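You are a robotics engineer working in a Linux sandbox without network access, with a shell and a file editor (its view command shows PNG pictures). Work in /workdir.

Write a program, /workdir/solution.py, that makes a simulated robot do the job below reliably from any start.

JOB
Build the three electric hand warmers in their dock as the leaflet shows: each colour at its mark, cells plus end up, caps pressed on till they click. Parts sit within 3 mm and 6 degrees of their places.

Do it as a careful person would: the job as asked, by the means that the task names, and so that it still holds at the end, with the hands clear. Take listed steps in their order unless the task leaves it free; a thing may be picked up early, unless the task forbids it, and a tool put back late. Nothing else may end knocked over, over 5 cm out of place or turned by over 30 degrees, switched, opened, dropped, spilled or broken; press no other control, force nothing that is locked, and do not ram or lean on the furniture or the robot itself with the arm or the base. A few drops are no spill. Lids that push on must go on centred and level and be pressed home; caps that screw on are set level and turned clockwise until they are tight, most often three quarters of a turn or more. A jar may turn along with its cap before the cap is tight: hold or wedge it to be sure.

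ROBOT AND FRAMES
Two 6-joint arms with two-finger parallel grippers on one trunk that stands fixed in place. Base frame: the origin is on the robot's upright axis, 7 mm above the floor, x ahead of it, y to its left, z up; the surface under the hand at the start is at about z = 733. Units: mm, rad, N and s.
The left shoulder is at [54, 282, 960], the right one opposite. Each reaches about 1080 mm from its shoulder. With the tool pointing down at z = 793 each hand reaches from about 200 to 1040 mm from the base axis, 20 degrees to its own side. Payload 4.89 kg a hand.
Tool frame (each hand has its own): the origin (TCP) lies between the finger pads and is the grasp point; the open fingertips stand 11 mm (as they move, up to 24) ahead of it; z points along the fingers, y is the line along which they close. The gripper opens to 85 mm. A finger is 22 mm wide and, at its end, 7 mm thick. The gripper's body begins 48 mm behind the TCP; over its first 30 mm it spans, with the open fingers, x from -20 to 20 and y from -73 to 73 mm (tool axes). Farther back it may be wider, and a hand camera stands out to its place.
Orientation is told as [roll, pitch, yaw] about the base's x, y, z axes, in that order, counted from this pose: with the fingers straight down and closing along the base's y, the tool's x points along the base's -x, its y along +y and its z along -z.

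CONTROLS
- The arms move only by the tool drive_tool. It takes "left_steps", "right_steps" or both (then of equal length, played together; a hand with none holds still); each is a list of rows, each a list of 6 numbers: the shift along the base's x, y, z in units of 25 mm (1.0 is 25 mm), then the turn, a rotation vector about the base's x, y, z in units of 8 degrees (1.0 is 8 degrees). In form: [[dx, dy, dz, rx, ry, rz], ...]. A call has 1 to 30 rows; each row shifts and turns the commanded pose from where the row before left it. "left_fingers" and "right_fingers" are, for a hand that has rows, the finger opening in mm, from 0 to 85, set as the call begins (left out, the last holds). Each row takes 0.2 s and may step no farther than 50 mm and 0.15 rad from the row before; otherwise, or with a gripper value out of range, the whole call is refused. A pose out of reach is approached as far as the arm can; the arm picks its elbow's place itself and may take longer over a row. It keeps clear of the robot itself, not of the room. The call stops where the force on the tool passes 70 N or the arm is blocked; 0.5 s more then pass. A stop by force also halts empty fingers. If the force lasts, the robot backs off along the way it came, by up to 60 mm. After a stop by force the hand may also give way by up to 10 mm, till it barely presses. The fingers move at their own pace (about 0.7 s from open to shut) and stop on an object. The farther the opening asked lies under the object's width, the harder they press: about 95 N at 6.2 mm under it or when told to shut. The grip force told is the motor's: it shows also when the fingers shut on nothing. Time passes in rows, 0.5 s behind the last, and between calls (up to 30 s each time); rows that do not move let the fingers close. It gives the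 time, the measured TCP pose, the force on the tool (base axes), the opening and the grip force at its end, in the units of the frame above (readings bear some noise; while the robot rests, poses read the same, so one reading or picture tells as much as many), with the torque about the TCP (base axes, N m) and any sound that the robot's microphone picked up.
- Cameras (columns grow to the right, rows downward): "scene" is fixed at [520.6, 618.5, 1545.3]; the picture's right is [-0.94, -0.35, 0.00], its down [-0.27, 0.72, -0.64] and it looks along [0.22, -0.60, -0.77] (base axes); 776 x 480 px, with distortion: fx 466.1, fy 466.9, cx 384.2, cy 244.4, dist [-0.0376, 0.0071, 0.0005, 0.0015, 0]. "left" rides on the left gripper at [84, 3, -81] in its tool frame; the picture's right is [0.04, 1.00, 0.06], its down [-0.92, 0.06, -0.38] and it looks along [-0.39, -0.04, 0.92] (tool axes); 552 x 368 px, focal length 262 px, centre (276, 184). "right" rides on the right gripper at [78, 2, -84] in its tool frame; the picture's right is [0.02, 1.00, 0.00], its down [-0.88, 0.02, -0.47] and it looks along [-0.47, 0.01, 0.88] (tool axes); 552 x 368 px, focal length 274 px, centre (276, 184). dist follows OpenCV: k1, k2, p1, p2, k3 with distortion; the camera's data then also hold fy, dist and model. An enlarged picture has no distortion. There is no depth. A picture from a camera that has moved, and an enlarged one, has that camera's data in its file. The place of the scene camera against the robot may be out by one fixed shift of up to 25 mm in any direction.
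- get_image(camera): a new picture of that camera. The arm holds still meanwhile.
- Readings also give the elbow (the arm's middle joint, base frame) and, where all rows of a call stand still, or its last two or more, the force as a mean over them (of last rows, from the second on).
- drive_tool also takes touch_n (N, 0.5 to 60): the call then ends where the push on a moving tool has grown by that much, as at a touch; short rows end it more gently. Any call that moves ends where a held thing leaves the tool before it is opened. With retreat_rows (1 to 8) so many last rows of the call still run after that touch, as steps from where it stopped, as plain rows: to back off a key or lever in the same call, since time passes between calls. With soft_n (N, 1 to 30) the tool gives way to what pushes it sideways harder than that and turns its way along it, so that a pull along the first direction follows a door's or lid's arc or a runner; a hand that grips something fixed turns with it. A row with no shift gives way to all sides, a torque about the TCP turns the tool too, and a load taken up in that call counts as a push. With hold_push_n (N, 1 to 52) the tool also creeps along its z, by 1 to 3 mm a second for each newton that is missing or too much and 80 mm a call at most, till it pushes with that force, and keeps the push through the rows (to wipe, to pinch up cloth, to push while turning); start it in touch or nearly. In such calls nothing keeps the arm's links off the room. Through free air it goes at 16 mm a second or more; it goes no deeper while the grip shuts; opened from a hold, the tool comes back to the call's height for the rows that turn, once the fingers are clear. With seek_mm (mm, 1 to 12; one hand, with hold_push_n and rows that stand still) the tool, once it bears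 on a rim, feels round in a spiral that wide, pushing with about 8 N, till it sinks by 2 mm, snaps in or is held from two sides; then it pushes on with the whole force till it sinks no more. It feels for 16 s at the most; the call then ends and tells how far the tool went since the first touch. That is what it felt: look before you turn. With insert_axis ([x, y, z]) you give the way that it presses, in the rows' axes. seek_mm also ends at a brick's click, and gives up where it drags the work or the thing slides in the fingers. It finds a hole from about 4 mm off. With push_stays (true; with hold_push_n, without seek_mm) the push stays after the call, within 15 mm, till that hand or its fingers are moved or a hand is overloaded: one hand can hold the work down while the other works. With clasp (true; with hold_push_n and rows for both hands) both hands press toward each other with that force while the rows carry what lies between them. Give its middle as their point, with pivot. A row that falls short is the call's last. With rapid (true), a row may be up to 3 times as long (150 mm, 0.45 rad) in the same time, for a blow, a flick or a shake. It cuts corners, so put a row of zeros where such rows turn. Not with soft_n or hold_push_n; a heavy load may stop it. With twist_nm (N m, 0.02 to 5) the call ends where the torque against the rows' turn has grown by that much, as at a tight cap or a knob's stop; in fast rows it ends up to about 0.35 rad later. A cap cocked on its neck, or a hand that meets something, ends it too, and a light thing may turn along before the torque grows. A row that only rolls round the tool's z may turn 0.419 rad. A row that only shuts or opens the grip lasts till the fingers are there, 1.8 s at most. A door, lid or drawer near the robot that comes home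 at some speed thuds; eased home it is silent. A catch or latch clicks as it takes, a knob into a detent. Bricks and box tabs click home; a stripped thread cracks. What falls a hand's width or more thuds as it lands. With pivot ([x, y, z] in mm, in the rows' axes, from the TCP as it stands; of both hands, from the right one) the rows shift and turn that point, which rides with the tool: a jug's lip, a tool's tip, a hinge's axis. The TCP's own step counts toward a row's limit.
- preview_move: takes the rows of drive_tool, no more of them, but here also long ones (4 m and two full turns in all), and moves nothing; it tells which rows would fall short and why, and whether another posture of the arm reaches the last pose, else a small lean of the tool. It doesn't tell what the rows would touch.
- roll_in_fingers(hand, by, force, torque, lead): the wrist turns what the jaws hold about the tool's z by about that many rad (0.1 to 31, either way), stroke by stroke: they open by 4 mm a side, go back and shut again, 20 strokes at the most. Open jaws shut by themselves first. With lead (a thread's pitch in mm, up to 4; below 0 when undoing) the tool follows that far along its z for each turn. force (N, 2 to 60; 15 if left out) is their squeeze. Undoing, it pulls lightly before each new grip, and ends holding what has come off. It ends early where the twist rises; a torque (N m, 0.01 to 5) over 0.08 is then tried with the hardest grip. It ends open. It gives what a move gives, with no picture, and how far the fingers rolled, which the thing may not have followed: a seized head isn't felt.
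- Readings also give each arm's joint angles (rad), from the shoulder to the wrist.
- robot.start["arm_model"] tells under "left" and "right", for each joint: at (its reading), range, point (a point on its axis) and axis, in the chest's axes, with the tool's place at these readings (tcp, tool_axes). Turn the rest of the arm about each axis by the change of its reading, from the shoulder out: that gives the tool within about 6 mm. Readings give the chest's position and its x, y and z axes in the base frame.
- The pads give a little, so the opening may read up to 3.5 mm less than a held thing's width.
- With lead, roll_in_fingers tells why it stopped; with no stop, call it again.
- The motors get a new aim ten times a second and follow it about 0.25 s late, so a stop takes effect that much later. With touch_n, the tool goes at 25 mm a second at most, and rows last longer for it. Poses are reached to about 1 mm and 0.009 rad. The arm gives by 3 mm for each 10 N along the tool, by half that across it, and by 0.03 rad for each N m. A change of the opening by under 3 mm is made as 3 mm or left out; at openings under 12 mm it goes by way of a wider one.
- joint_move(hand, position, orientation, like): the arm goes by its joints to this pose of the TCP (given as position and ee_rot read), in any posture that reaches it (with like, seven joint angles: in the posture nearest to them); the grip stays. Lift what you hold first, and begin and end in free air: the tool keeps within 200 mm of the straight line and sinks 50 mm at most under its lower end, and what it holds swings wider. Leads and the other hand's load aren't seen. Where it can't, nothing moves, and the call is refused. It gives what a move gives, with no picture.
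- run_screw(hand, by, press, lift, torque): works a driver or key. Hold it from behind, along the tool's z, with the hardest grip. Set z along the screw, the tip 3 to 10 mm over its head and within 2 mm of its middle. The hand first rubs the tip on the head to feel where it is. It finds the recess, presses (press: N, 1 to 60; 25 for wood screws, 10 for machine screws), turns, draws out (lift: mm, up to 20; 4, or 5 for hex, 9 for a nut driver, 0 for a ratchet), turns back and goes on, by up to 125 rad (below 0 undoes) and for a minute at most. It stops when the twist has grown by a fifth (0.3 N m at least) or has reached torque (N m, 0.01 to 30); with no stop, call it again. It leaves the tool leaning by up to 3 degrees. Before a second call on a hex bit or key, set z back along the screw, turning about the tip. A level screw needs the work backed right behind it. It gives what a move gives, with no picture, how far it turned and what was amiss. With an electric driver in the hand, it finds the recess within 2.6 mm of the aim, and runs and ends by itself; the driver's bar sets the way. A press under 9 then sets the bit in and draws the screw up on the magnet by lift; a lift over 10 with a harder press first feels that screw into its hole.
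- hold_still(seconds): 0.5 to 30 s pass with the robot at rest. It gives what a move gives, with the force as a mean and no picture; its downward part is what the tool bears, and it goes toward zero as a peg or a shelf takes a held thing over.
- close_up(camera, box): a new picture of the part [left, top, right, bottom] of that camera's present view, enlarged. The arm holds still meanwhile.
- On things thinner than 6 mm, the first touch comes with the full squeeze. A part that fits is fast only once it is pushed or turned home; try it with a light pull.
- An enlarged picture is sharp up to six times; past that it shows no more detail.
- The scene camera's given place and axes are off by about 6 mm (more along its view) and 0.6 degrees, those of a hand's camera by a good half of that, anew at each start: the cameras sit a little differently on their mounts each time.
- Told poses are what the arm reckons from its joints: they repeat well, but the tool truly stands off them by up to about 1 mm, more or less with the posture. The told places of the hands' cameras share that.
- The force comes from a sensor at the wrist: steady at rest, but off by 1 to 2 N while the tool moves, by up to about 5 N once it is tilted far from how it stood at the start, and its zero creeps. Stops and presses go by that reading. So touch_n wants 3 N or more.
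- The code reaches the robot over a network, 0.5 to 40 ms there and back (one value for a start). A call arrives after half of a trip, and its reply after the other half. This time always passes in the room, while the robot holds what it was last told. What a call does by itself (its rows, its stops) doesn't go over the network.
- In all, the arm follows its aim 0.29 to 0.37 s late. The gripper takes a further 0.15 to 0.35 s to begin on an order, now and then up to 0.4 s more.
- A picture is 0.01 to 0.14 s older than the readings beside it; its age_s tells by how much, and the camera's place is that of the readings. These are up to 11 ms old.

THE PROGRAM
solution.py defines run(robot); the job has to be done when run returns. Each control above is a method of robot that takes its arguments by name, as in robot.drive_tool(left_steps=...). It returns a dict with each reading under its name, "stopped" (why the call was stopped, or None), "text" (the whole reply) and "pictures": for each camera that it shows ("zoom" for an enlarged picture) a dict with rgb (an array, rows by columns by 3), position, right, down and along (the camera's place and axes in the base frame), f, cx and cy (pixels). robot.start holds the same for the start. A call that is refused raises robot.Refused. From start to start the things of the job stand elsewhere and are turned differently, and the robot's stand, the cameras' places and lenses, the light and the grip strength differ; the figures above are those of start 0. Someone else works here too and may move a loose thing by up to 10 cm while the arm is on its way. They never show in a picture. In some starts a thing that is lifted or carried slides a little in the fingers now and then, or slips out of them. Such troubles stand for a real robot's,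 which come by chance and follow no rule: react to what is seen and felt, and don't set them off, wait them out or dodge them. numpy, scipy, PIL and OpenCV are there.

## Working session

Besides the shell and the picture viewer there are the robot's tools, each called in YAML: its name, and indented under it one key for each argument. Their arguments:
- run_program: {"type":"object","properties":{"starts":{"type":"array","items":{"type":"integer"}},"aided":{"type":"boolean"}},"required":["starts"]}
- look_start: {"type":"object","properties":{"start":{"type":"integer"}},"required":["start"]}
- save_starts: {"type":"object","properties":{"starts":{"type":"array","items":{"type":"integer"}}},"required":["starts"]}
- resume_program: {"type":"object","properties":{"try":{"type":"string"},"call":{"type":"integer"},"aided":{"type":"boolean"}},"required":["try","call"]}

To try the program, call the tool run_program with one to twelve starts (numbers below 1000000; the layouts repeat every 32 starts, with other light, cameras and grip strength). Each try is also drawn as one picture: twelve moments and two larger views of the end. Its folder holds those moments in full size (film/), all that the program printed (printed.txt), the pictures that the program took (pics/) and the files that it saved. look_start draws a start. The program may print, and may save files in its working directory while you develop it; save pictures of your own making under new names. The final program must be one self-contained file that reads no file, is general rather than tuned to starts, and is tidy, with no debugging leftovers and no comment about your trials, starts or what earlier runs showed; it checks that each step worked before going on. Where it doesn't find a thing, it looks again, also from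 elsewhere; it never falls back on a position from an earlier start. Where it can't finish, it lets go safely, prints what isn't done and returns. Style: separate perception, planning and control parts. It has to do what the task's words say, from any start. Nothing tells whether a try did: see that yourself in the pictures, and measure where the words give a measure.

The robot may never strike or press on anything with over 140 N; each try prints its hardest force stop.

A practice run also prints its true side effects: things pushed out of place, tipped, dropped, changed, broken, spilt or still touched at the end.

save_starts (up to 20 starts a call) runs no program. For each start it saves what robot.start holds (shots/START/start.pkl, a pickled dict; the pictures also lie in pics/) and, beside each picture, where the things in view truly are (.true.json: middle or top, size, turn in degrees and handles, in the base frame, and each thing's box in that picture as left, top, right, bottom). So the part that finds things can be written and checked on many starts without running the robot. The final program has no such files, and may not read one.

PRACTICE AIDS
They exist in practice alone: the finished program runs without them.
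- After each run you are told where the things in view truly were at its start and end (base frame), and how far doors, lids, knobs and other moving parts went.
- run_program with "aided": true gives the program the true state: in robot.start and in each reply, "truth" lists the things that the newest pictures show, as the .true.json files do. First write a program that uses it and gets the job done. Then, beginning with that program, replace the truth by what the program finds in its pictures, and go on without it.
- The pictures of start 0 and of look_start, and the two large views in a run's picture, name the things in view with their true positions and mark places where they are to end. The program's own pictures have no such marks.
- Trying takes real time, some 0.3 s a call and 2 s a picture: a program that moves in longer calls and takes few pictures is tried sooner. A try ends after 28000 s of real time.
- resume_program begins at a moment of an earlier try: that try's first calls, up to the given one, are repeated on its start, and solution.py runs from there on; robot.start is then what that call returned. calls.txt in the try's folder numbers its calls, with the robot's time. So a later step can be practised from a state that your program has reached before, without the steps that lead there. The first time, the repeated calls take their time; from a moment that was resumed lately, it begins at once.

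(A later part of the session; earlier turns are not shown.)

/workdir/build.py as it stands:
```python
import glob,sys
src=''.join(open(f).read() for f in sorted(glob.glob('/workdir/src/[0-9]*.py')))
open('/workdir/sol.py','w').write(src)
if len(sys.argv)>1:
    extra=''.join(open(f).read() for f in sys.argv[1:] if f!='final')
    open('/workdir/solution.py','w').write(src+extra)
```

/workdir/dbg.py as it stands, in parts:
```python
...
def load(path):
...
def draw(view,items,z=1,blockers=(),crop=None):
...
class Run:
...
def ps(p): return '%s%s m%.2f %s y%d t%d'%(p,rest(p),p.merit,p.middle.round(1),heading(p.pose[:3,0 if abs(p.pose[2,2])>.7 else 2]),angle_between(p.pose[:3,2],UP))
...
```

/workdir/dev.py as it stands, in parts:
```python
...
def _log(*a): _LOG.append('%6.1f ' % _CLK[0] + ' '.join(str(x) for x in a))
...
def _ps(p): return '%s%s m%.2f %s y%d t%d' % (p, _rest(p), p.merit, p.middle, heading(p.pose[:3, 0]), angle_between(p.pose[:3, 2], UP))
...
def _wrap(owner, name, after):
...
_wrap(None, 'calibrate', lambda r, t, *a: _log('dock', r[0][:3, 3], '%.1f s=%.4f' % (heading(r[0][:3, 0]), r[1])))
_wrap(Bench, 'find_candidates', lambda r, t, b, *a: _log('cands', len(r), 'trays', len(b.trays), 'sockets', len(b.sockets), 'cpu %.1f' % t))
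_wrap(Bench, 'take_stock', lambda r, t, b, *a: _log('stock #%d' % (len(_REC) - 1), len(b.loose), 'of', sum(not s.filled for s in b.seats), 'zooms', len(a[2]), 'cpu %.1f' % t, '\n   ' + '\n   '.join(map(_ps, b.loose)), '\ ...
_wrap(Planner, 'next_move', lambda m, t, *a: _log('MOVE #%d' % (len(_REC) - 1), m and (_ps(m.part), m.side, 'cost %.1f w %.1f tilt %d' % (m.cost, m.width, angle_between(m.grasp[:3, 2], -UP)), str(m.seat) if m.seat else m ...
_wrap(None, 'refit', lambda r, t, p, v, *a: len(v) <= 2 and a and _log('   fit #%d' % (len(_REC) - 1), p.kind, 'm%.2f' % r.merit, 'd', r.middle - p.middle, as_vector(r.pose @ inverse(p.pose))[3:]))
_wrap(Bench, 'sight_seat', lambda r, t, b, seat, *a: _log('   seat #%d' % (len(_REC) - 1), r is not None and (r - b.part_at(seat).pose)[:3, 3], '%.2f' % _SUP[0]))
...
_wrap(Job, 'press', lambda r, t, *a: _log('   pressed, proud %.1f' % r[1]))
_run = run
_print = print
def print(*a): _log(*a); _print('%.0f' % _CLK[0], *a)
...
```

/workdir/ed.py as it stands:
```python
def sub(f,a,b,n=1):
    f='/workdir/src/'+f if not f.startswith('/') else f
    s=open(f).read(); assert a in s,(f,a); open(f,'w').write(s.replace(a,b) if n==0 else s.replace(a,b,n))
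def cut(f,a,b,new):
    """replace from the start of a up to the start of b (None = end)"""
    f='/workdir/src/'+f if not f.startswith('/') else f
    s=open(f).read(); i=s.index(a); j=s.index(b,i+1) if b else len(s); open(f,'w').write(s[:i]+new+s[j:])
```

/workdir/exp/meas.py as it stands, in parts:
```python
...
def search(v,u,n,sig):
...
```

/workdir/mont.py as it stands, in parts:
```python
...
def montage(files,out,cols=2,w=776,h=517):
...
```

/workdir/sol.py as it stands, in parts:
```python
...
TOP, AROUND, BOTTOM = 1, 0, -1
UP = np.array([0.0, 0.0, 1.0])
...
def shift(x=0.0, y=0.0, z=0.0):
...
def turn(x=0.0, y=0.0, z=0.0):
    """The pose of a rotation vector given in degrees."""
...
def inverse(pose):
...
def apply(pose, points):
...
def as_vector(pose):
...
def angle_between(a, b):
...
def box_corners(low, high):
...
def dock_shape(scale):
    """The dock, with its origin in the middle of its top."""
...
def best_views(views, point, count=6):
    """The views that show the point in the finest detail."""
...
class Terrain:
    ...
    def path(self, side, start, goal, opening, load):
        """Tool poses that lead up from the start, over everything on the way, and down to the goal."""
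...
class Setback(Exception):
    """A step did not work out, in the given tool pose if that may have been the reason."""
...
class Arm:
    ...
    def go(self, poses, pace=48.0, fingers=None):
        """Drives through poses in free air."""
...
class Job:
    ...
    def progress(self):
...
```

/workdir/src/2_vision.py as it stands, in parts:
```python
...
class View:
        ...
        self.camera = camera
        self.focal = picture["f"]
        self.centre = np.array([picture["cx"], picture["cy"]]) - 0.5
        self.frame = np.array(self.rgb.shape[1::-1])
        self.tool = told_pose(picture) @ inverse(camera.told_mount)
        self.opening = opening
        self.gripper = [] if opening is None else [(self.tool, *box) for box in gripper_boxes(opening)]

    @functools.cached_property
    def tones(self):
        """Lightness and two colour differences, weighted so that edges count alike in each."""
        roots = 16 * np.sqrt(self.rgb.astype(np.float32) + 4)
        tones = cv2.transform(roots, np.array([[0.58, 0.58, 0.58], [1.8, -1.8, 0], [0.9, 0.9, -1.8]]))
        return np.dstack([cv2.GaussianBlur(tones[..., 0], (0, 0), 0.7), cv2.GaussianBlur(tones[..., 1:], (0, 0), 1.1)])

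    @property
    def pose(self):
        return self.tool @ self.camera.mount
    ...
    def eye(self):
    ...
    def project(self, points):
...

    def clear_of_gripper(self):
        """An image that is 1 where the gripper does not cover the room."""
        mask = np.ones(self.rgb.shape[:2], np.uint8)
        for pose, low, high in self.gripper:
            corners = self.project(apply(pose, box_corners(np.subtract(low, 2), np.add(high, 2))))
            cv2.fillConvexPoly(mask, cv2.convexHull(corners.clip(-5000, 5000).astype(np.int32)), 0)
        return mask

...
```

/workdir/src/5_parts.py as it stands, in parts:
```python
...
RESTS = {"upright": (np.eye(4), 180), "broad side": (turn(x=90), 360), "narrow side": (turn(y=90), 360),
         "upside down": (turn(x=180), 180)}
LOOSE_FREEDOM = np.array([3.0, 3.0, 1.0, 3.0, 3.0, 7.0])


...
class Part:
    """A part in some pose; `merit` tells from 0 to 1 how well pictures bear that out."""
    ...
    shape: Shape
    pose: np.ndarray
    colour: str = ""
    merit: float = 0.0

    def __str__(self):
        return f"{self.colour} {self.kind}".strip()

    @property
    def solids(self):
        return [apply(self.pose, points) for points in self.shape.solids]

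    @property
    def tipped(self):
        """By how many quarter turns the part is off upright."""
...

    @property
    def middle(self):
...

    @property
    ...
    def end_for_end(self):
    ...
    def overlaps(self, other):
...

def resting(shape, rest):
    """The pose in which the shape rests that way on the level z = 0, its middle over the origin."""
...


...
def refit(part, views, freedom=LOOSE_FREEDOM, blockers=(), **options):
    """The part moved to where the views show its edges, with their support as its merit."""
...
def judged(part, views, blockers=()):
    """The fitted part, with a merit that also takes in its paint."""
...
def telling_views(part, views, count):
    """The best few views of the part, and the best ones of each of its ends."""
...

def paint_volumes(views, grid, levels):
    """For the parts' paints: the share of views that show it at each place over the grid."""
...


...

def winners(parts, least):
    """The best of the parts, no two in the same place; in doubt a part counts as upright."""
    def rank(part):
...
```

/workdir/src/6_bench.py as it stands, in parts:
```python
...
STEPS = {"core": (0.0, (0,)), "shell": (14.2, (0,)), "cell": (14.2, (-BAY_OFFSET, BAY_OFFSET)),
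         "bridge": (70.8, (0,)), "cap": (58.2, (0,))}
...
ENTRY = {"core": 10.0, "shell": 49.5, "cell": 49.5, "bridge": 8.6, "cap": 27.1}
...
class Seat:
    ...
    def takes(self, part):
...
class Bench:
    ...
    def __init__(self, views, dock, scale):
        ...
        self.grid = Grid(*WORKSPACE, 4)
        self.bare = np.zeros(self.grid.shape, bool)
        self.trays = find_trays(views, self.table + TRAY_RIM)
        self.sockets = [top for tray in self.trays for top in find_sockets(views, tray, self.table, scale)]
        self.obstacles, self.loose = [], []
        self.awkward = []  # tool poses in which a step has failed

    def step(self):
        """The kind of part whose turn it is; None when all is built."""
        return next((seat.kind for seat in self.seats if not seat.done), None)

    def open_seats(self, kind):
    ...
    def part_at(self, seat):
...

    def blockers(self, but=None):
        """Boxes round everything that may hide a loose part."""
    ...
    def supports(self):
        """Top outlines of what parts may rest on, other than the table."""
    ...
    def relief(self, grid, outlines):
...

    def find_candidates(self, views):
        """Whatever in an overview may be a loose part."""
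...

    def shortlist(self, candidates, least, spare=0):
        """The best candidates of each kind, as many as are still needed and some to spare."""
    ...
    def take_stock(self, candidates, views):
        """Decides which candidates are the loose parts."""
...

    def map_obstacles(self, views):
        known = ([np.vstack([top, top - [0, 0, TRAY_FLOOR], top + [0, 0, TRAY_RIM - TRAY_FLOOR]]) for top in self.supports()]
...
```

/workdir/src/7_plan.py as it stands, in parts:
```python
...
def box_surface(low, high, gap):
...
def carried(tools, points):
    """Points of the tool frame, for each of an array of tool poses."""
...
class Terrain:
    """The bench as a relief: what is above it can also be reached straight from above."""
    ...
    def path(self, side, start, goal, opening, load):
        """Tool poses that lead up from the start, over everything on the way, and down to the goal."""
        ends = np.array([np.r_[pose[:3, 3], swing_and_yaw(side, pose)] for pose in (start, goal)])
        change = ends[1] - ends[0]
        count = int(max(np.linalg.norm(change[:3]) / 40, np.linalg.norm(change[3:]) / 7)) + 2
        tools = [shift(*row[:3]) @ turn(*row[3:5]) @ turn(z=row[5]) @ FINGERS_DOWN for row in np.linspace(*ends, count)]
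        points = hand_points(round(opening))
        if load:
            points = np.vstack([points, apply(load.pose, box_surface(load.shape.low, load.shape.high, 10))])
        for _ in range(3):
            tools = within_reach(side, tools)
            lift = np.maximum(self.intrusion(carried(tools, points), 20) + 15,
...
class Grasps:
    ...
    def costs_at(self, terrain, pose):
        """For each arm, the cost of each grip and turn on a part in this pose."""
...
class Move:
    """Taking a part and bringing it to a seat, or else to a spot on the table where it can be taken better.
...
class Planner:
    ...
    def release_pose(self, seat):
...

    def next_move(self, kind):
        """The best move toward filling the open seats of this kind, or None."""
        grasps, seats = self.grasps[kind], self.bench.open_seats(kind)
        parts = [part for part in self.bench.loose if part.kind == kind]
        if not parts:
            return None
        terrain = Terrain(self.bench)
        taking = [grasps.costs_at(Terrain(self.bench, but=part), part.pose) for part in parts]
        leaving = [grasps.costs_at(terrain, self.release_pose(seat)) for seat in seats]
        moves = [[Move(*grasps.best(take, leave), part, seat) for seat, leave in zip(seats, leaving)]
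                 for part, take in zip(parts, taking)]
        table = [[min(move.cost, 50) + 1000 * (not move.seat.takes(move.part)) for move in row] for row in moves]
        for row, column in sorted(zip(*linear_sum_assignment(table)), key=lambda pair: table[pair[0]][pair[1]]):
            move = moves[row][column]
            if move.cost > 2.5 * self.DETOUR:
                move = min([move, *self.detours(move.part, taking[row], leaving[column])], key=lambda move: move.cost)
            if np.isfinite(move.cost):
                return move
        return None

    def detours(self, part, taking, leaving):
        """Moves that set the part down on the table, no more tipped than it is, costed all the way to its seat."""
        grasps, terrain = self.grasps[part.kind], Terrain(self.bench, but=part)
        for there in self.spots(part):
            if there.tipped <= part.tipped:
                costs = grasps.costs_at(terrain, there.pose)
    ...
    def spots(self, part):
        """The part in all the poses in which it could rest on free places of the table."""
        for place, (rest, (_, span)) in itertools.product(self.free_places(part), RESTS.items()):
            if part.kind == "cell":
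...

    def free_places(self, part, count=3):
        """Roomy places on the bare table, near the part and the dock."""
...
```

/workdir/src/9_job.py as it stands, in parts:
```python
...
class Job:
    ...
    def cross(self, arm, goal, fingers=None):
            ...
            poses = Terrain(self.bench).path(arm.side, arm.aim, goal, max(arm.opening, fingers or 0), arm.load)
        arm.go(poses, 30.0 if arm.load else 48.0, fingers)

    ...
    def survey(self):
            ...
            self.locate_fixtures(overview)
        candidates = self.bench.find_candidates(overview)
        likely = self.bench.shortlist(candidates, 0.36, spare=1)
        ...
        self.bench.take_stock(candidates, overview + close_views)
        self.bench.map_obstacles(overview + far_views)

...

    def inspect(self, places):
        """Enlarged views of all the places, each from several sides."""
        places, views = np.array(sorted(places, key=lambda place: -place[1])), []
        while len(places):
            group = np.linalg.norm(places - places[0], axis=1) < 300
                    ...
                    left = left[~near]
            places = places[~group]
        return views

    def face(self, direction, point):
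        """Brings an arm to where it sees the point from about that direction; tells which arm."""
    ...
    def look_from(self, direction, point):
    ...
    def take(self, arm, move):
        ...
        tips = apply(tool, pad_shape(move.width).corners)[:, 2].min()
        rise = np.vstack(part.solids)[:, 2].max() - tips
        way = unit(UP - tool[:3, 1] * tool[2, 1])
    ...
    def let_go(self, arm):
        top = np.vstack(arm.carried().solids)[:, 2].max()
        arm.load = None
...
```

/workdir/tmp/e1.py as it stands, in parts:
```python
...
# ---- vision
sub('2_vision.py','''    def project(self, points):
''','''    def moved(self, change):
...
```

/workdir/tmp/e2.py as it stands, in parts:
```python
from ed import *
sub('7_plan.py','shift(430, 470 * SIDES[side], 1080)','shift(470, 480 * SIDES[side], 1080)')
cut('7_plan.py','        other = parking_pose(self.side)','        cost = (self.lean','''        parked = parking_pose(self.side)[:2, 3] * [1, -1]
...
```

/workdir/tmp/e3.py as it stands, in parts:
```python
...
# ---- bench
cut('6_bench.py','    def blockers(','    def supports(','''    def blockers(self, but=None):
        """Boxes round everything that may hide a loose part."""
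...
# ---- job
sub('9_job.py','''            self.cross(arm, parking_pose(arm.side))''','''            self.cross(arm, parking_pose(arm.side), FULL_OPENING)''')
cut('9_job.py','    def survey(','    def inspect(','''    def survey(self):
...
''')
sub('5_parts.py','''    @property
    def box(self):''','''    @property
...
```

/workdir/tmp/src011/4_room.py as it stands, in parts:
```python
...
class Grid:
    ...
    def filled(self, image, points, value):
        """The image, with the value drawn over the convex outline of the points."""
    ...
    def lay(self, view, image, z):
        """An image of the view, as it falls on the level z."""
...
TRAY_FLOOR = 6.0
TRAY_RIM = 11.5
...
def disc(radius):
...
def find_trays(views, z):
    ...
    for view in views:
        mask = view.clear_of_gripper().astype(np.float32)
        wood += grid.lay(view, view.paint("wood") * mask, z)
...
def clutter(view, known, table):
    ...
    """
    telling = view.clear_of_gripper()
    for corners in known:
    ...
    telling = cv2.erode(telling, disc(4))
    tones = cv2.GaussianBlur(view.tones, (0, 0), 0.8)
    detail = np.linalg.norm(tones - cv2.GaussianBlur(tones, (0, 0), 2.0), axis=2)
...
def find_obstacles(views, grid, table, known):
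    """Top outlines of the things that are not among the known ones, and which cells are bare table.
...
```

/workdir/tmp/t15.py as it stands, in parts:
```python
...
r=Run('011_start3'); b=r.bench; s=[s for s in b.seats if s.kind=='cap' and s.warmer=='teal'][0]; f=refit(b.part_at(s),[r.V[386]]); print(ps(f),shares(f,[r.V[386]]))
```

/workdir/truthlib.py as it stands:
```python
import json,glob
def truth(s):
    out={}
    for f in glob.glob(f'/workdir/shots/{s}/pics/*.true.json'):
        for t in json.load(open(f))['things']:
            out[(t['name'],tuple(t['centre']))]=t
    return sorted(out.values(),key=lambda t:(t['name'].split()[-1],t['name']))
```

```bash
cd /workdir && cat > tmp/e4.py <<'E'
from ed import *
cut('5_parts.py','def paint_volumes(','def winners(','''class PaintSpace:
    """For each small cube over the table, the share of views that show the parts' paints there.

    Where a view shows one of the known parts, it has no say.
    """
    PAINTS = ("tint", "green", "dark")

    def __init__(self, views, grid, table, known):
        self.origin, self.step = np.r_[grid.low, table], grid.step
        levels = table + np.arange(0, 150, grid.step)
        total = np.zeros((len(levels), *grid.shape, 4), np.float32)
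        for view in views:
            holes = disc(5 * view.focal / (view.eye[2] - table))
            layers = [cv2.morphologyEx(view.paint(paint), cv2.MORPH_CLOSE, holes) for paint in self.PAINTS]
            image = np.dstack([*layers, np.ones_like(layers[0])]) * view.clear_of([part.corners for part in known])[..., None]
            for level, z in zip(total, levels):
                level += grid.lay(view, image, z)
        self.shares = {paint: np.moveaxis(total[..., k] / np.maximum(total[..., 3], 2), 0, 2).copy()
                       for k, paint in enumerate(self.PAINTS)}

    def scores(self, shape, poses, cubes):
        """For each pose about each cube: how far the shape has its paint inside it and not around it."""
        size = self.shares["tint"].shape
        bases = np.ravel_multi_index(cubes.T, size, mode="clip")

        def paint_at(pose, growth):
            samples = []
            for paint, end, points in shape.patches:
                if end == AROUND:
                    points = apply(pose, points + growth * 2 * (points - shape.middle) / shape.size)[::2]
                    x, y, z = np.rint(points / self.step).astype(int).T
                    z = z.clip(-cubes[:, 2].min())
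                    samples.append(self.shares[paint].take(bases[:, None] + (x * size[1] + y) * size[2] + z, mode="clip"))
            return np.hstack(samples).mean(1)

        return np.array([paint_at(pose, -2.5) - 0.7 * paint_at(pose, 7) for pose in poses])

    def resting_poses(self, shape, rests, floor, area):
        """Likely poses of a shape that rests flat on the floor, somewhere in the area."""
        cubes = np.c_[np.argwhere(area), np.rint((floor[area] - self.origin[2]) / self.step).astype(int)]
        cubes = cubes[self.shares[shape.patches[0][0]][tuple((cubes + [0, 0, 2]).T)] > 0.3]
        for rest in rests * (len(cubes) > 0):
            poses = [turn(z=yaw) @ resting(shape, rest) for yaw in range(0, RESTS[rest][1], 12)]
            scores = self.scores(shape, poses, cubes)
            best = np.zeros(area.shape, np.float32)
            best[cubes[:, 0], cubes[:, 1]] = scores.max(0)
            peaks = (best == cv2.dilate(best, disc(12 / self.step))) & (best > 0.3)
            for k in np.nonzero(peaks[cubes[:, 0], cubes[:, 1]])[0]:
                yield shift(*self.origin + self.step * cubes[k]) @ poses[scores[:, k].argmax()]

    def any_poses(self, shape, area, count):
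        """Likely poses of a shape in any attitude, at so many lumps of its paint."""
        shares, blur = self.shares[shape.patches[0][0]], shape.size.prod() ** (1 / 3) / self.step
        lumps = (ndimage.gaussian_filter(shares, blur / 5) - ndimage.gaussian_filter(shares, blur / 1.5)) * area[..., None]
        peaks = np.argwhere((lumps == ndimage.maximum_filter(lumps, 13)) & (lumps > 0.15))
        attitudes = [turn(*vector) @ shift(*-shape.middle) for vector in Rotation.random(600, 0).as_rotvec(degrees=True)]
        for peak in peaks[np.argsort(-lumps[tuple(peaks.T)])[:count]]:
            cubes = peak + list(itertools.product(range(-3, 4), repeat=3))
            cubes = cubes[cubes[:, 2] >= 0]
            scores, chosen = self.scores(shape, attitudes, cubes), []
            for k in np.argsort(-scores.max(1)):
                if len(chosen) < 10 and all(np.abs((attitudes[k] * other)[:3, :3].sum(0)).min() < 0.93 for other in chosen):
                    chosen.append(attitudes[k])
                    yield shift(*self.origin + self.step * cubes[scores[k].argmax()]) @ attitudes[k]


def try_candidates(candidates, views, count, blockers, freedom=LOOSE_FREEDOM):
    """The candidates that have some merit once each is fitted in its best few views."""
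    fitted = []
    for candidate in candidates:
        swallowed = any(other.merit > 0.55 and other.shape.size.prod() > 2.5 * candidate.shape.size.prod()
                        and other.overlaps(candidate) for other in fitted)
        if not swallowed:
            around = [other.box for other in blockers if not other.overlaps(candidate)]
            telling = telling_views(candidate, views, count)
            fitted.append(judged(refit(candidate, telling, freedom, around), telling, around))
    return [part for part in fitted if part.merit > 0.3]


''')
sub('5_parts.py','''                    z = z.clip(-cubes[:, 2].min())
                    samples.append(self.shares[paint].take(bases[:, None] + (x * size[1] + y) * size[2] + z, mode="clip"))
''','''                    z = (z + cubes[:, 2:]).clip(0, size[2] - 1)
                    samples.append(self.shares[paint].take((columns + x * size[1] + y) * size[2] + z, mode="clip"))
''')
sub('5_parts.py','''        bases = np.ravel_multi_index(cubes.T, size, mode="clip")
''','''        columns = cubes[:, :1] * size[1] + cubes[:, 1:2]
''')
sub('5_parts.py','''    @property
    def tipped(''','''    @property
    def corners(self):
        return apply(self.pose, self.shape.corners)

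    @property
    def tipped(''')
cut('2_vision.py','    def clear_of_gripper(','''    @functools.cached_property
    def paints''','''    def clear_of(self, things=()):
        """An image that is 1 except on the gripper and on the things, which are given by their corners."""
        mask = np.ones(self.rgb.shape[:2], np.uint8)
        gripper = [apply(pose, box_corners(np.subtract(low, 2), np.add(high, 2))) for pose, low, high in self.gripper]
        for corners in [*gripper, *things]:
            cv2.fillConvexPoly(mask, cv2.convexHull(self.project(corners).clip(-5000, 5000).round().astype(np.int32)), 0)
        return mask

''')
sub('4_room.py','view.clear_of_gripper().astype','view.clear_of().astype')
cut('4_room.py','    telling = view.clear_of_gripper()','    tones = cv2.Gauss','''    telling = cv2.erode(view.clear_of(known), disc(4))
''')
sub('9_job.py','np.vstack(part.solids)','part.corners',0)
sub('9_job.py','np.vstack(arm.carried().solids)','arm.carried().corners',0)
cut('6_bench.py','    def find_candidates(','    def shortlist(','''    def resting_candidates(self, views):
        """Whatever in an overview may be a part that rests flat on something, or is in a seat."""
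        seated = self.seated()
        space, floor = PaintSpace(views, self.grid, self.table, seated), self.relief(self.grid, self.supports())
        parts = [Part(kind, shape, pose) for kind, shape in self.shapes.items() if self.open_seats(kind)
                 for pose in space.resting_poses(shape, rests_of(kind), floor, self.area)]
        parts += [part.end_for_end() for part in parts if part.tipped == 1 and part.kind != "core"]
        parts = [part for part in parts if not any(part.overlaps(other) for other in seated)]
        parts += [replace(self.part_at(seat), pose=shift(z=z) @ self.part_at(seat).pose)
                  for seat in self.open_seats(self.step()) for z in np.arange(0, ENTRY[seat.kind], 5)]
        return try_candidates(parts, views, 6, seated)

    def askew_candidates(self, views):
        """Whatever may be a part in any attitude, of the kinds of which too few have been made out."""
        sure = [part for part in self.loose if part.merit > 0.65]
        missing = {kind: len(self.open_seats(kind)) - sum(part.kind == kind for part in sure) for kind in STEPS}
        if not any(missing.values()):
            return []
        space = PaintSpace(views, self.grid, self.table, sure + self.seated())
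        parts = [Part(kind, shape, pose) for kind, shape in self.shapes.items() if missing[kind]
                 for pose in space.any_poses(shape, self.area, missing[kind] + 2)]
        return try_candidates(parts + [part.end_for_end() for part in parts], views, 6, sure + self.seated(), ASKEW_FREEDOM)

''')
sub('5_parts.py','''LOOSE_FREEDOM = np.array([3.0, 3.0, 1.0, 3.0, 3.0, 7.0])
''','''LOOSE_FREEDOM = (3, 3, 1, 3, 3, 7)
ASKEW_FREEDOM = (3, 3, 3, 10, 10, 10)
''')
sub('5_parts.py','''def resting(''','''def rests_of(kind):
    return [rest for rest in RESTS if (kind, rest) != ("cell", "narrow side")]


def resting(''')
sub('6_bench.py','''        self.obstacles, self.loose = [], []
        self.awkward = []  # tool poses in which a step has failed
''','''        self.loose = []
        self.awkward = []  # tool poses in which a step has failed
        self.obstacles, self.bare = find_obstacles(views, self.grid, self.table, self.known())
        extent = np.vstack([self.grid.places(*np.nonzero(self.bare)), *self.trays])
        self.area = cv2.erode(self.grid.filled(np.zeros(self.grid.shape, np.uint8), extent, 1), disc(2)) > 0
''')
sub('6_bench.py','''        self.bare = np.zeros(self.grid.shape, bool)
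''','')
cut('6_bench.py','    def map_obstacles(',None,'''    def known(self):
        """The corners of the trays, the dock and the parts."""
        return ([np.vstack([top, top - TRAY_FLOOR * UP, top + (TRAY_RIM - TRAY_FLOOR) * UP]) for top in self.supports()]
                + self.sockets + [part.corners for part in self.loose + self.seated()])

    def map_obstacles(self, views):
        self.obstacles, self.bare = find_obstacles(views, self.grid, self.table, self.known())
''')
sub('6_bench.py','''    def blockers(''','''    def strays(self):
        """The loose parts that lie on the dock, the uppermost first."""
        over = [part for part in self.loose
                if (np.abs(apply(inverse(self.dock), part.middle)) < self.dock_shape.high + 5)[:2].all()]
        return sorted(over, key=lambda part: -part.middle[2])

    def blockers(''')
# ---- survey
cut('9_job.py','        candidates = self.bench.find_candidates','        self.bench.map_obstacles','''        self.bench.loose, views = [], overview
        for find in (self.bench.resting_candidates, self.bench.askew_candidates):
            candidates = find(overview)
            views = views + self.inspect(self.bench.shortlist(candidates, 0.36, spare=1))
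            self.bench.take_stock(self.bench.loose + candidates, views)
''')
sub('9_job.py','''    def inspect(self, places):
        """Enlarged views of all the places, each from several sides."""
        places, views = np.array(sorted(places, key=lambda place: -place[1])), []
''','''    def inspect(self, parts):
        """Enlarged views of all the parts, each from several sides, and of both ends of those that lie."""
        places, views = np.array(sorted((part.middle for part in parts), key=lambda place: -place[1])), []
''')
sub('9_job.py','''            places = places[~group]
        return views
''','''            places = places[~group]
        return views + [self.look_from(end * part.pose[:3, 2] + UP, part.middle)
                        for part in parts if part.tipped == 1 for end in (TOP, BOTTOM)]
''')
# ---- plan
cut('7_plan.py','    def next_move(','    def detours(','''    def next_move(self, kind):
        """The best move toward filling the open seats of this kind, or None; first the dock is cleared."""
        choices = [[part] for part in self.bench.strays()] + [[part for part in self.bench.loose if part.kind == kind]]
        return next(filter(None, (self.best_move(parts) for parts in choices if parts)), None)

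    def best_move(self, parts):
        """The best move for one of some parts of one kind, or None."""
        kind = parts[0].kind
        grasps, seats = self.grasps[kind], self.bench.open_seats(kind)
        terrain = Terrain(self.bench, but=parts[0] if len(parts) == 1 else None)
        taking = [grasps.costs_at(Terrain(self.bench, but=part), part.pose) for part in parts]
        leaving = [grasps.costs_at(terrain, self.release_pose(seat)) for seat in seats]
        moves = [[Move(*grasps.best(take, leave), part, seat) for seat, leave in zip(seats, leaving)]
                 for part, take in zip(parts, taking)]
        table = [[min(move.cost, 50) + 1000 * (not move.seat.takes(move.part)) for move in row] for row in moves]
        for row, column in sorted(zip(*linear_sum_assignment(table)), key=lambda pair: table[pair[0]][pair[1]]):
            options = [moves[row][column]] if kind == self.bench.step() else []
            if not options or options[0].cost > 2.5 * self.DETOUR:
                options += self.detours(parts[row], taking[row], leaving[column])
            move = min(options, key=lambda move: move.cost, default=None)
            if move and np.isfinite(move.cost):
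                return move
        return None

''')
cut('7_plan.py','        for place, (rest, (_, span)) in','    def free_places(','''        for place, rest in itertools.product(self.free_places(part), rests_of(part.kind)):
            for yaw in range(0, 1 if part.kind == "cell" and rest != "broad side" else RESTS[rest][1], 45):
                yield replace(part, pose=shift(*place, self.bench.table) @ turn(z=yaw) @ resting(part.shape, rest))

''')
sub('7_plan.py','''        if load:
            points = np.vstack([points, apply(load.pose, box_surface(load.shape.low, load.shape.high, 10))])
''','''        if load:
            points = np.vstack([points, apply(load.pose, box_surface(load.shape.low, load.shape.high, 10))])
            tools = [shift(z=ends[:, 2].min() - tool[2, 3]) @ tool for tool in tools[:-1]] + tools[-1:]
''')
sub('7_plan.py','''over everything on the way, and down to the goal."""''','''over everything on the way, and down to the goal.

        A load is carried no higher than it has to be.
        """''')
sub('9_job.py','30.0 if arm.load','25.0 if arm.load')
# ---- harness
f='/workdir/dev.py'
cut(f,"_wrap(Bench, 'find_candidates'","_wrap(Planner","""for _n in ('resting_candidates', 'askew_candidates'): _wrap(Bench, _n, lambda r, t, b, *a, _n=_n: r and _log(_n, len(r), 'cpu %.1f' % t))
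_wrap(Bench, 'map_obstacles', lambda r, t, b, *a: _log('stock #%d' % (len(_REC) - 1), len(b.loose), 'of', sum(not s.filled for s in b.seats), ''.join('01'[s.filled] for s in b.seats), '\\n   ' + '\\n   '.join(map(_ps, b.loose)), '\\n   obst', [(o[:, :2].mean(0).astype(int).tolist(), int(o[0, 2] - b.table), len(o)) for o in b.obstacles if len(o) < 1000]))
""")
cut(f,"_wrap(None, 'refit'","_run = run","""_wrap(None, 'refit', lambda r, t, p, v, *a: len(v) <= 2 and a and type(a[0]) is list and r.merit > .3 and _log('   fit #%d' % (len(_REC) - 1), p.kind, len(v), 'm%.2f' % r.merit, 'd', r.middle - p.middle, as_vector(r.pose @ inverse(p.pose))[3:]))
_wrap(None, 'fit_pose', lambda r, t, sh, p, v, fr, *a: list(fr) == [1, 1, 1, .3, .3, .3] and _log('   reg %.2f' % r[1], (r[0] - p)[:3, 3], as_vector(inverse(v[0].pose) @ r[0] @ inverse(p) @ v[0].pose)))
_wrap(Job, 'check_seat', lambda r, t, j, seat, *a: _log('   SEAT', seat.offset))
""")
E
./py tmp/e4.py; python3 build.py dev.py; python3 -c "import solution"; cat tmp/t15.py | head -30
```

```text
import sys; sys.path.insert(0,'/workdir')
from dbg import *
ims=[]
for name,k,kind,p in [('011_start5',0,'bridge',[735,-384,750]),('011_start1',2,'cap',[876,257,767]),('011_start9',1,'cell',[885,-531,743])]:
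    r=Run(name); b=r.bench; ov=r.views(r.surveys[k]); p=np.array(p,float); print(name,b.table)
    b.trays=find_trays(ov,b.table+TRAY_RIM)
    props=propose(ov,{kind:b.shapes[kind]},b.grid,b.relief(b.grid,b.supports()))
    for q in [q for q in props if np.linalg.norm(q.middle-p)<30]:
        vs=telling_views(q,ov,6); f=refit(q,vs); print(ps(q),'->',ps(f),shares(f,vs))
    ims+=[draw(v,[],4,crop=(p,45)) for v in best_views(ov,p)[:5]]
montage(ims,'tmp/m.png',5,300,200)
r=Run('011_start3'); b=r.bench; s=[s for s in b.seats if s.kind=='cap' and s.warmer=='teal'][0]; f=refit(b.part_at(s),[r.V[386]]); print(ps(f),shares(f,[r.V[386]]))
```

```bash
cd /workdir && cat >> dbg.py <<'E'
import re
def stocks(name):
    out=[]; filled=None
    for l in open(f'/workdir/runs/{name}/log.txt'):
        m=re.search(r'stock #(\d+) (\d+) of (\d+) (\S+)',l)
        if m: out.append((int(m[1]),int(m[2]),int(m[3]),m[4]))
    return out
def restock(r,name,i,filled=None,verbose=True):
    end,_,n,bits=stocks(name)[i]; b=r.bench; ks=[s for s in r.surveys if s[-1]<=end][-1][-24:]
    bits=filled or (bits if bits[0] in '01' else '1'*(18-n)+'0'*n)
    for s,c in zip(b.seats,bits): s.filled=s.done=c=='1'; s.offset=np.zeros(3)
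    ov=r.views(ks); views=ov+r.views(range(ks[-1]+1,end+1)); b.loose=[]; r.ov,r.all=ov,views
    for find in (b.resting_candidates,b.askew_candidates):
        t=time.time(); c=find(ov); sl=b.shortlist(c,.36,1); b.take_stock(b.loose+c,views)
        if verbose and c: print(name,i,find.__name__,len(c),'short',len(sl),'->',len(b.loose),'of',bits.count('0'),'%.1fs'%(time.time()-t),'| odd:',[ps(p) for p in b.loose if p.merit<.7 or angle_between(p.pose[:3,2],UP)>4],'| spare:',[ps(p) for p in sl if not any(p.overlaps(q) for q in b.loose)])
    b.map_obstacles(ov); return b
E
cat > tmp/t21.py <<'E'
from dbg import *
for name,i in [('011_start5',0),('011_start5',2),('011_start1',2),('011_start9',1),('011_start9',2),('011_start2',1)]:
    r=Run(name); restock(r,name,i)
E
./py tmp/t21.py
```

```text
011_start5 0 resting_candidates 88 short 19 -> 17 of 18 12.6s | odd: [] | spare: ['bridgeB m0.54 [ 731.9 -382.   755.4] y-26 t90', 'bridgeD m0.42 [850.6  80.4 772.6] y83 t178']
011_start5 0 askew_candidates 10 short 1 -> 17 of 18 3.7s | odd: [] | spare: ['bridgeD m0.50 [1099.4 -153.4  885.2] y-119 t167']
011_start5 2 resting_candidates 26 short 5 -> 3 of 4 5.0s | odd: [] | spare: ['bridgeU m0.84 [840.3 -85.8 831.3] y-94 t1', 'bridgeN m0.55 [861.5  -0.6 788.5] y3 t92']
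011_start1 2 resting_candidates 8 short 2 -> 2 of 2 3.0s | odd: ['teal capB m0.71 [876.  256.9 766.5] y-101 t89'] | spare: []
011_start9 1 resting_candidates 27 short 10 -> 9 of 9 6.1s | odd: ['cellB m0.83 [ 884.8 -531.2  744. ] y35 t89'] | spare: ['cellU m0.47 [ 709.5 -214.1  792.2] y-157 t1']
011_start9 2 resting_candidates 25 short 9 -> 8 of 8 5.9s | odd: ['cellB m0.80 [ 822.7 -301.5  743.8] y51 t89', 'cellB m0.65 [ 885.2 -530.   742.7] y-145 t88'] | spare: ['cellU m0.45 [ 709.4 -213.5  792.6] y-157 t1']
011_start2 1 resting_candidates 32 short 8 -> 6 of 7 6.9s | odd: ['pink capU m0.78 [766.  443.8 759.5] y58 t5', 'purple capU m0.66 [605.3 246.5 749.7] y122 t2'] | spare: ['cellU m0.56 [824.2 -42.8 795.6] y-108 t1', 'cellB m0.50 [ 966.6 -126.5  749.5] y8 t90']
```

```bash
cd /workdir && cat > tmp/t22.py <<'E'
from dbg import *
name='011_start5'; r=Run(name); b=restock(r,name,0); p=np.array([735,-384,750.])
sp=PaintSpace(r.ov,b.grid,b.table,b.loose); shape=b.shapes['bridge']
shares, blur = sp.shares['dark'], shape.size.prod() ** (1 / 3) / sp.step
lumps = (ndimage.gaussian_filter(shares, blur / 5) - ndimage.gaussian_filter(shares, blur / 1.5)) * b.area[..., None]
peaks = np.argwhere((lumps == ndimage.maximum_filter(lumps, 13)) & (lumps > 0.15))
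for k in peaks[np.argsort(-lumps[tuple(peaks.T)])][:12]: print(sp.origin+4*k,lumps[tuple(k)].round(2),shares[tuple(k)].round(2))
ims=[cv2.cvtColor((255*x.clip(0,1)).astype(np.uint8),8) for x in (shares[...,1]*(0.5+0.5*b.area),lumps.max(2)*2)]
ims+=[draw(v,[],4,crop=(p,45)) for v in best_views(r.all,p)[:4]]
montage(ims,'tmp/m.png',2,620,340)
E
./py tmp/t22.py | cut -c1-200
```

```text
011_start5 0 resting_candidates 88 short 19 -> 17 of 18 12.3s | odd: [] | spare: ['bridgeB m0.54 [ 731.9 -382.   755.4] y-26 t90', 'bridgeD m0.42 [850.6  80.4 772.6] y83 t178']
011_start5 0 askew_candidates 10 short 1 -> 17 of 18 3.6s | odd: [] | spare: ['bridgeD m0.50 [1099.4 -153.4  885.2] y-119 t167']
[1086.    -52.    890.87] 0.5 0.96
[1030.    192.    850.87] 0.5 1.0
[1098.   -152.    890.87] 0.5 1.0
[1110.    440.    826.87] 0.49 1.0
[1042.    100.    854.87] 0.49 1.0
[1050.   -172.    794.87] 0.48 0.96
[1074.   -104.    854.87] 0.48 1.0
[1078.    156.    890.87] 0.47 0.98
[1082.   -164.    854.87] 0.47 1.0
[1146.    420.    818.87] 0.47 1.0
[ 746.   -396.    746.87] 0.46 0.99
[862.    92.   762.87] 0.45 0.88
```

View /workdir/tmp/m.png

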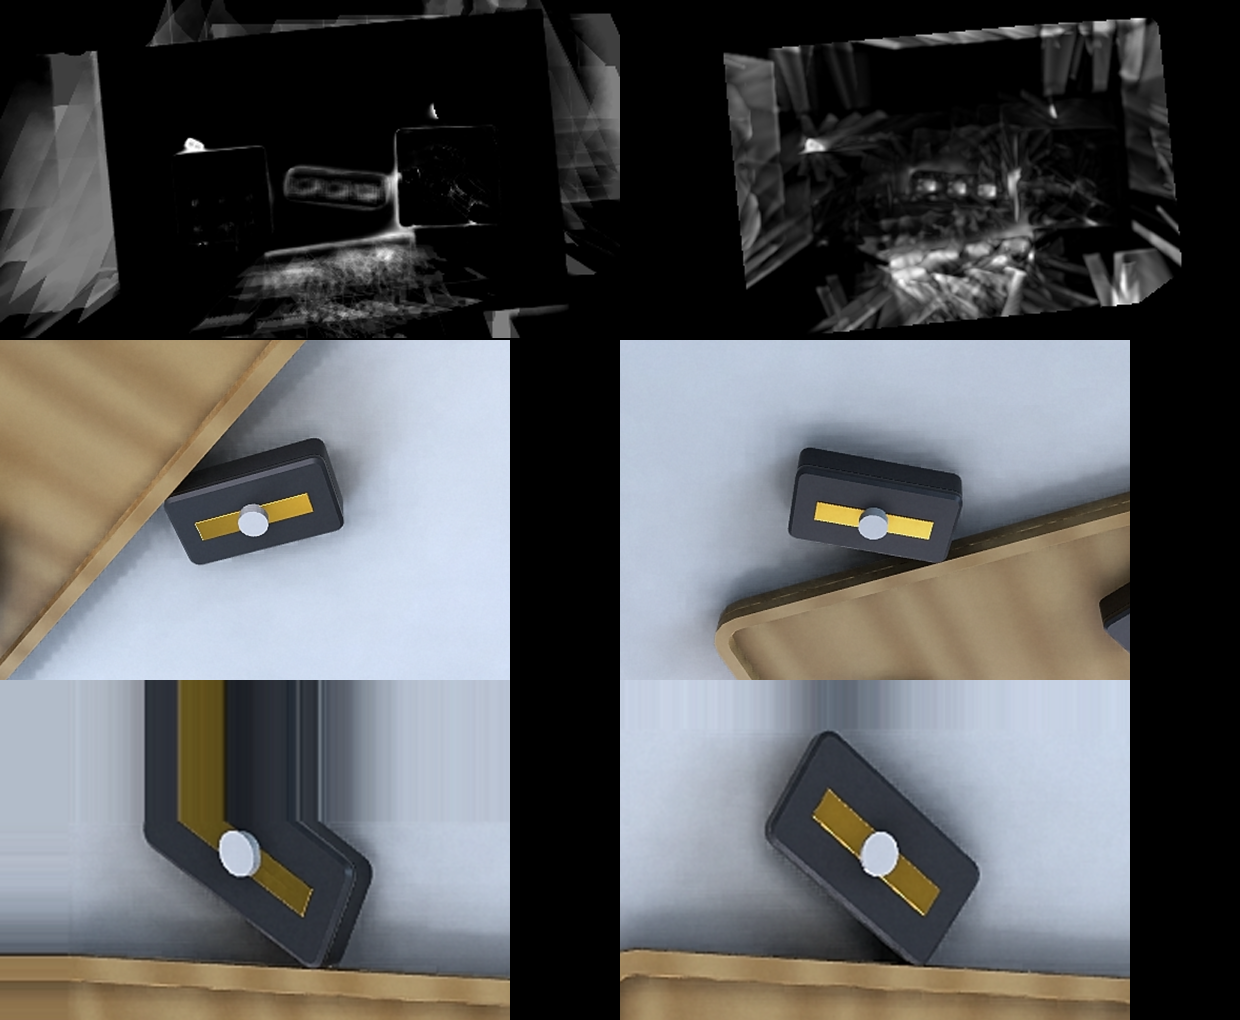

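```bash
cd /workdir && cat > tmp/e5.py <<'E'
from ed import *
cut('6_bench.py','        extent = np.vstack','''
    def step(''','''        self.top = self.grid.filled(np.zeros(self.grid.shape, np.uint8),
                                    np.vstack([self.grid.places(*np.nonzero(self.bare)), *self.trays]), 1)
''')
sub('6_bench.py','''    def resting_candidates(''','''    def open_area(self):
        """Where parts are looked for: on the table, but not in tall things."""
        tall = self.relief(self.grid, self.obstacles) > self.table + 110
        return (cv2.erode(self.top, disc(2)) > 0) & ~ndimage.binary_erosion(tall, disc(5))

    def resting_candidates(''')
sub('6_bench.py','self.area','self.open_area()',0)
sub('6_bench.py','missing[kind] + 2','missing[kind] + 4')
sub('5_parts.py','''        self.shares = {paint: np.moveaxis(total[..., k] / np.maximum(total[..., 3], 2), 0, 2).copy()
                       for k, paint in enumerate(self.PAINTS)}
''','''        *sums, self.votes = total.transpose(3, 1, 2, 0).copy()
        self.shares = dict(zip(self.PAINTS, sums / np.maximum(self.votes, 2)))
''')
sub('5_parts.py','''        lumps = (ndimage.gaussian_filter(shares, blur / 5) - ndimage.gaussian_filter(shares, blur / 1.5)) * area[..., None]
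''','''        lumps = ndimage.gaussian_filter(shares, blur / 5) - ndimage.gaussian_filter(shares, blur / 1.5)
        lumps *= area[..., None] * self.votes / (self.votes + 3)
''')
sub('5_parts.py','(lumps > 0.15)','(lumps > 0.1)')
E
./py tmp/e5.py; sed -i 's/\* b.area\[..., None\]/* b.open_area()[..., None]*sp.votes\/(sp.votes+3)/; s/b\.area/b.open_area()/' tmp/t22.py; ./py tmp/t22.py | cut -c1-300
```

```text
011_start5 0 resting_candidates 86 short 19 -> 17 of 18 12.2s | odd: [] | spare: ['bridgeB m0.54 [ 731.9 -382.   755.4] y-26 t90', 'bridgeD m0.42 [850.6  80.4 772.6] y83 t178']
011_start5 0 askew_candidates 38 short 3 -> 18 of 18 6.3s | odd: [] | spare: ['bridgeD m0.69 [1049.7 -162.9  796.9] y85 t139', 'bridgeD m0.54 [851.6  78.  767.5] y-97 t161']
[ 750.   -400.    746.87] 0.42 0.96
[1050.   -172.    794.87] 0.38 0.96
[862.    92.   762.87] 0.37 0.88
[850.   -68.   766.87] 0.37 0.93
[858.    12.   762.87] 0.36 0.89
[1030.    -24.    798.87] 0.35 1.0
[1026.    -56.    794.87] 0.34 1.0
[838.   140.   762.87] 0.32 0.9
[1042.   -124.    806.87] 0.31 0.98
[1010.     32.    782.87] 0.3 1.0
[1014.     64.    814.87] 0.29 1.0
[1006.    172.    806.87] 0.28 1.0
```

```bash
cd /workdir && python3 build.py dev.py && cat > stress.py <<'E'

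# ---- stress harness: drops parts on purpose ----
_cross = Job.cross; _DROPS = []; _RNG = []
def _dropping(job, arm, goal, fingers=None):
    if not _RNG: _RNG.append(np.random.default_rng(int(job.robot.start['pictures']['scene']['rgb'].sum()) + SEED))
    rng = _RNG[0]
    if arm.load and job.progress() not in _DROPS and len(_DROPS) < MOST and rng.random() < CHANCE[arm.load.kind]:
        _DROPS.append(job.progress())
        poses = Terrain(job.bench).path(arm.side, arm.aim, goal, arm.opening, arm.load)
        k = rng.integers(1, len(poses) - 2); up = shift(z=rng.uniform(0, 25))
        arm.go([up @ p for p in poses[:k]], 25.0)
        lost = arm.carried(); arm.load = None
        _log('DROP', _ps(lost), 'at', k, 'of', len(poses))
        arm.go([up @ p for p in poses[k:k + 2]], 40.0, fingers=arm.opening + 3.5)
        raise Setback(f"the {lost} was dropped on purpose")
    if arm.load: _DROPS_OK.add(job.progress())
    return _cross(job, arm, goal, fingers)
_DROPS_OK = set()
Job.cross = _dropping
SEED, MOST, CHANCE = 0, 7, dict(core=.4, shell=.4, cell=.25, bridge=.4, cap=.5)
E
```

```text
(no output)
```

run_program:
  starts: [5,6,7]

```text
start 5: the program ran to its end; ended at 1160 s after 889 calls; force stops 0; side effects: none; picture: runs/012_start5/film.png
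truly, at the start (base frame, mm): pink heater core middle [734.0, 346.0, 779.0], turned 28.0 degrees; pink metal shell middle [916.0, 207.0, 769.0], turned -8.0 degrees; rechargeable cell middle [938.0, -258.0, 780.0], turned 106.0 degrees; rechargeable cell middle [958.0, -281.0, 780.0], turned 13.0 degrees; contact bridge middle [781.0, -308.0, 756.0], turned 119.0 degrees; teal heater core middle [812.0, 191.0, 779.0], turned 103.0 degrees; teal metal shell middle [846.0, 340.0, 769.0], turned -130.0 degrees; rechargeable cell middle [1005.0, -361.0, 774.0], turned -125.0 degrees; rechargeable cell middle [817.0, -205.0, 780.0], turned 168.0 degrees; contact bridge middle [827.0, -401.0, 756.0], turned 166.0 degrees; purple heater core middle [911.0, 361.0, 779.0], turned 161.0 degrees; purple metal shell middle [846.0, 273.0, 769.0], turned -114.0 degrees; rechargeable cell middle [912.0, -282.0, 780.0], turned -149.0 degrees; rechargeable cell middle [906.0, -379.0, 780.0], turned -41.0 degrees; contact bridge middle [735.0, -384.0, 750.0], turned -116.0 degrees; pink warmer cap middle [727.0, 189.0, 765.0], turned 11.0 degrees
truly, at the end (base frame, mm): pink heater core middle [855.0, 76.0, 787.0], turned -95.0 degrees; pink metal shell middle [855.0, 76.0, 791.0], turned -95.0 degrees; rechargeable cell middle [849.0, 5.0, 801.0], turned -129.0 degrees; rechargeable cell middle [856.0, 86.0, 801.0], turned 96.0 degrees; contact bridge middle [840.0, -86.0, 831.0], turned 85.0 degrees; teal heater core middle [847.0, -5.0, 787.0], turned 85.0 degrees; teal metal shell middle [848.0, -5.0, 791.0], turned -95.0 degrees; rechargeable cell middle [854.0, 66.0, 801.0], turned -102.0 degrees; rechargeable cell middle [846.0, -15.0, 801.0], turned -167.0 degrees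; contact bridge middle [848.0, -5.0, 831.0], turned -95.0 degrees; purple heater core middle [840.0, -86.0, 787.0], turned 85.0 degrees; purple metal shell middle [839.0, -86.0, 791.0], turned -95.0 degrees; rechargeable cell middle [840.0, -76.0, 801.0], turned -84.0 degrees; rechargeable cell middle [839.0, -96.0, 801.0], turned -24.0 degrees; contact bridge middle [735.0, -384.0, 750.0], turned -116.0 degrees; pink warmer cap middle [727.0, 189.0, 765.0], turned 11.0 degrees
152 Setback: the pink core slipped out of the fingers.
598 Setback: no bridge is to be found where it can be taken.
720 Setback: no bridge is to be found where it can be taken.
856 Setback: no bridge is to be found where it can be taken.
1002 Setback: no bridge is to be found where it can be taken.
1154 Setback: no bridge is to be found where it can be taken.
1160 Not done: bridge of the pink warmer, bridge of the teal warmer, bridge of the purple warmer, cap of the pink warmer, cap of the teal warmer, cap of the purple warmer.
calls 890 pics 461

start 6: the program ran to its end; ended at 652 s after 520 calls; force stops 0; side effects: none; picture: runs/012_start6/film.png
truly, at the start (base frame, mm): pink heater core middle [912.0, 291.0, 768.0], turned 22.0 degrees; pink metal shell middle [849.0, 152.0, 759.0], turned 52.0 degrees; rechargeable cell middle [903.0, -305.0, 768.0], turned 23.0 degrees; rechargeable cell middle [904.0, -395.0, 768.0], turned -92.0 degrees; contact bridge middle [739.0, -273.0, 745.0], turned 78.0 degrees; teal heater core middle [947.0, 226.0, 768.0], turned -143.0 degrees; teal metal shell middle [773.0, 143.0, 761.0], turned -127.0 degrees; rechargeable cell middle [840.0, -506.0, 763.0], turned -30.0 degrees; rechargeable cell middle [812.0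, -284.0, 768.0], turned -123.0 degrees; contact bridge middle [606.0, -255.0, 739.0], turned -4.0 degrees; purple heater core middle [938.0, 157.0, 768.0], turned -60.0 degrees; purple metal shell middle [872.0, 229.0, 759.0], turned -138.0 degrees; rechargeable cell middle [845.0, -316.0, 768.0], turned 177.0 degrees; rechargeable cell middle [829.0, -405.0, 768.0], turned 63.0 degrees; contact bridge middle [749.0, -367.0, 745.0], turned -156.0 degrees; pink warmer cap middle [804.0, 272.0, 754.0], turned -13.0 degrees
truly, at the end (base frame, mm): pink heater core middle [785.0, -20.0, 775.0], turned -43.0 degrees; pink metal shell middle [785.0, -20.0, 779.0], turned 137.0 degrees; rechargeable cell middle [893.0, -120.0, 789.0], turned 36.0 degrees; contact bridge middle [843.0, -73.0, 818.0], turned 137.0 degrees; teal heater core middle [843.0, -73.0, 775.0], turned 137.0 degrees; teal metal shell middle [843.0, -73.0, 779.0], turned 137.0 degrees; rechargeable cell middle [792.0, -27.0, 789.0], turned -159.0 degrees; contact bridge middle [785.0, -20.0, 818.0], turned -43.0 degrees; purple heater core middle [900.0, -127.0, 775.0], turned -43.0 degrees; purple metal shell middle [900.0, -127.0, 779.0], turned 137.0 degrees; rechargeable cell middle [778.0, -13.0, 789.0], turned -157.0 degrees; pink warmer cap middle [785.0, -20.0, 815.0], turned -43.0 degrees; teal warmer cap middle [843.0, -73.0, 815.0], turned 137.0 degrees; purple warmer cap middle [900.0, -127.0, 815.0], turned -42.0 degrees
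212 Setback: the purple shell is no longer where it was.
652 All three warmers are built.
calls 521 pics 234

start 7: the program ran to its end; ended at 804 s after 597 calls; force stops 0; side effects: none; picture: runs/012_start7/film.png
truly, at the start (base frame, mm): pink heater core middle [934.0, 140.0, 784.0], turned -45.0 degrees; pink metal shell middle [876.0, 290.0, 775.0], turned 136.0 degrees; rechargeable cell middle [873.0, -331.0, 784.0], turned -160.0 degrees; rechargeable cell middle [885.0, -406.0, 784.0], turned 149.0 degrees; contact bridge middle [687.0, -418.0, 761.0], turned 51.0 degrees; teal heater core middle [872.0, 144.0, 784.0], turned -7.0 degrees; teal metal shell middle [802.0, 194.0, 775.0], turned -103.0 degrees; rechargeable cell middle [907.0, -482.0, 779.0], turned 80.0 degrees; rechargeable cell middle [810.0, -316.0, 784.0], turned 170.0 degrees; contact bridge middle [730.0, -288.0, 761.0], turned -20.0 degrees; purple heater core middle [943.0, 240.0, 784.0], turned -10.0 degrees; purple metal shell middle [868.0, 199.0, 775.0], turned 10.0 degrees; rechargeable cell middle [794.0, -384.0, 784.0], turned 121.0 degrees; rechargeable cell middle [779.0, -451.0, 784.0], turned -95.0 degrees; contact bridge middle [635.0, -235.0, 755.0], turned -18.0 degrees; pink warmer cap middle [790.0, 328.0, 770.0], turned 89.0 degrees
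truly, at the end (base frame, mm): pink heater core middle [892.0, -29.0, 791.0], turned -137.0 degrees; pink metal shell middle [892.0, -28.0, 795.0], turned 43.0 degrees; teal heater core middle [834.0, -83.0, 791.0], turned 43.0 degrees; teal metal shell middle [835.0, -83.0, 795.0], turned -137.0 degrees; rechargeable cell middle [785.0, -129.0, 805.0], turned -177.0 degrees; contact bridge middle [777.0, -137.0, 834.0], turned 43.0 degrees; purple heater core middle [777.0, -137.0, 791.0], turned 43.0 degrees; purple metal shell middle [777.0, -136.0, 795.0], turned 43.0 degrees; contact bridge middle [834.0, -83.0, 834.0], turned 43.0 degrees; pink warmer cap middle [892.0, -29.0, 831.0], turned 43.0 degrees; teal warmer cap middle [834.0, -83.0, 831.0], turned -137.0 degrees; purple warmer cap middle [777.0, -137.0, 831.0], turned -137.0 degrees; glue stick middle [499.0, -400.0, 797.0], turned 148.0 degrees; mug middle [603.0, 422.0, 796.0], turned 44.0 degrees
304 Setback: the teal shell is no longer where it was.
804 All three warmers are built.
calls 598 pics 253
```

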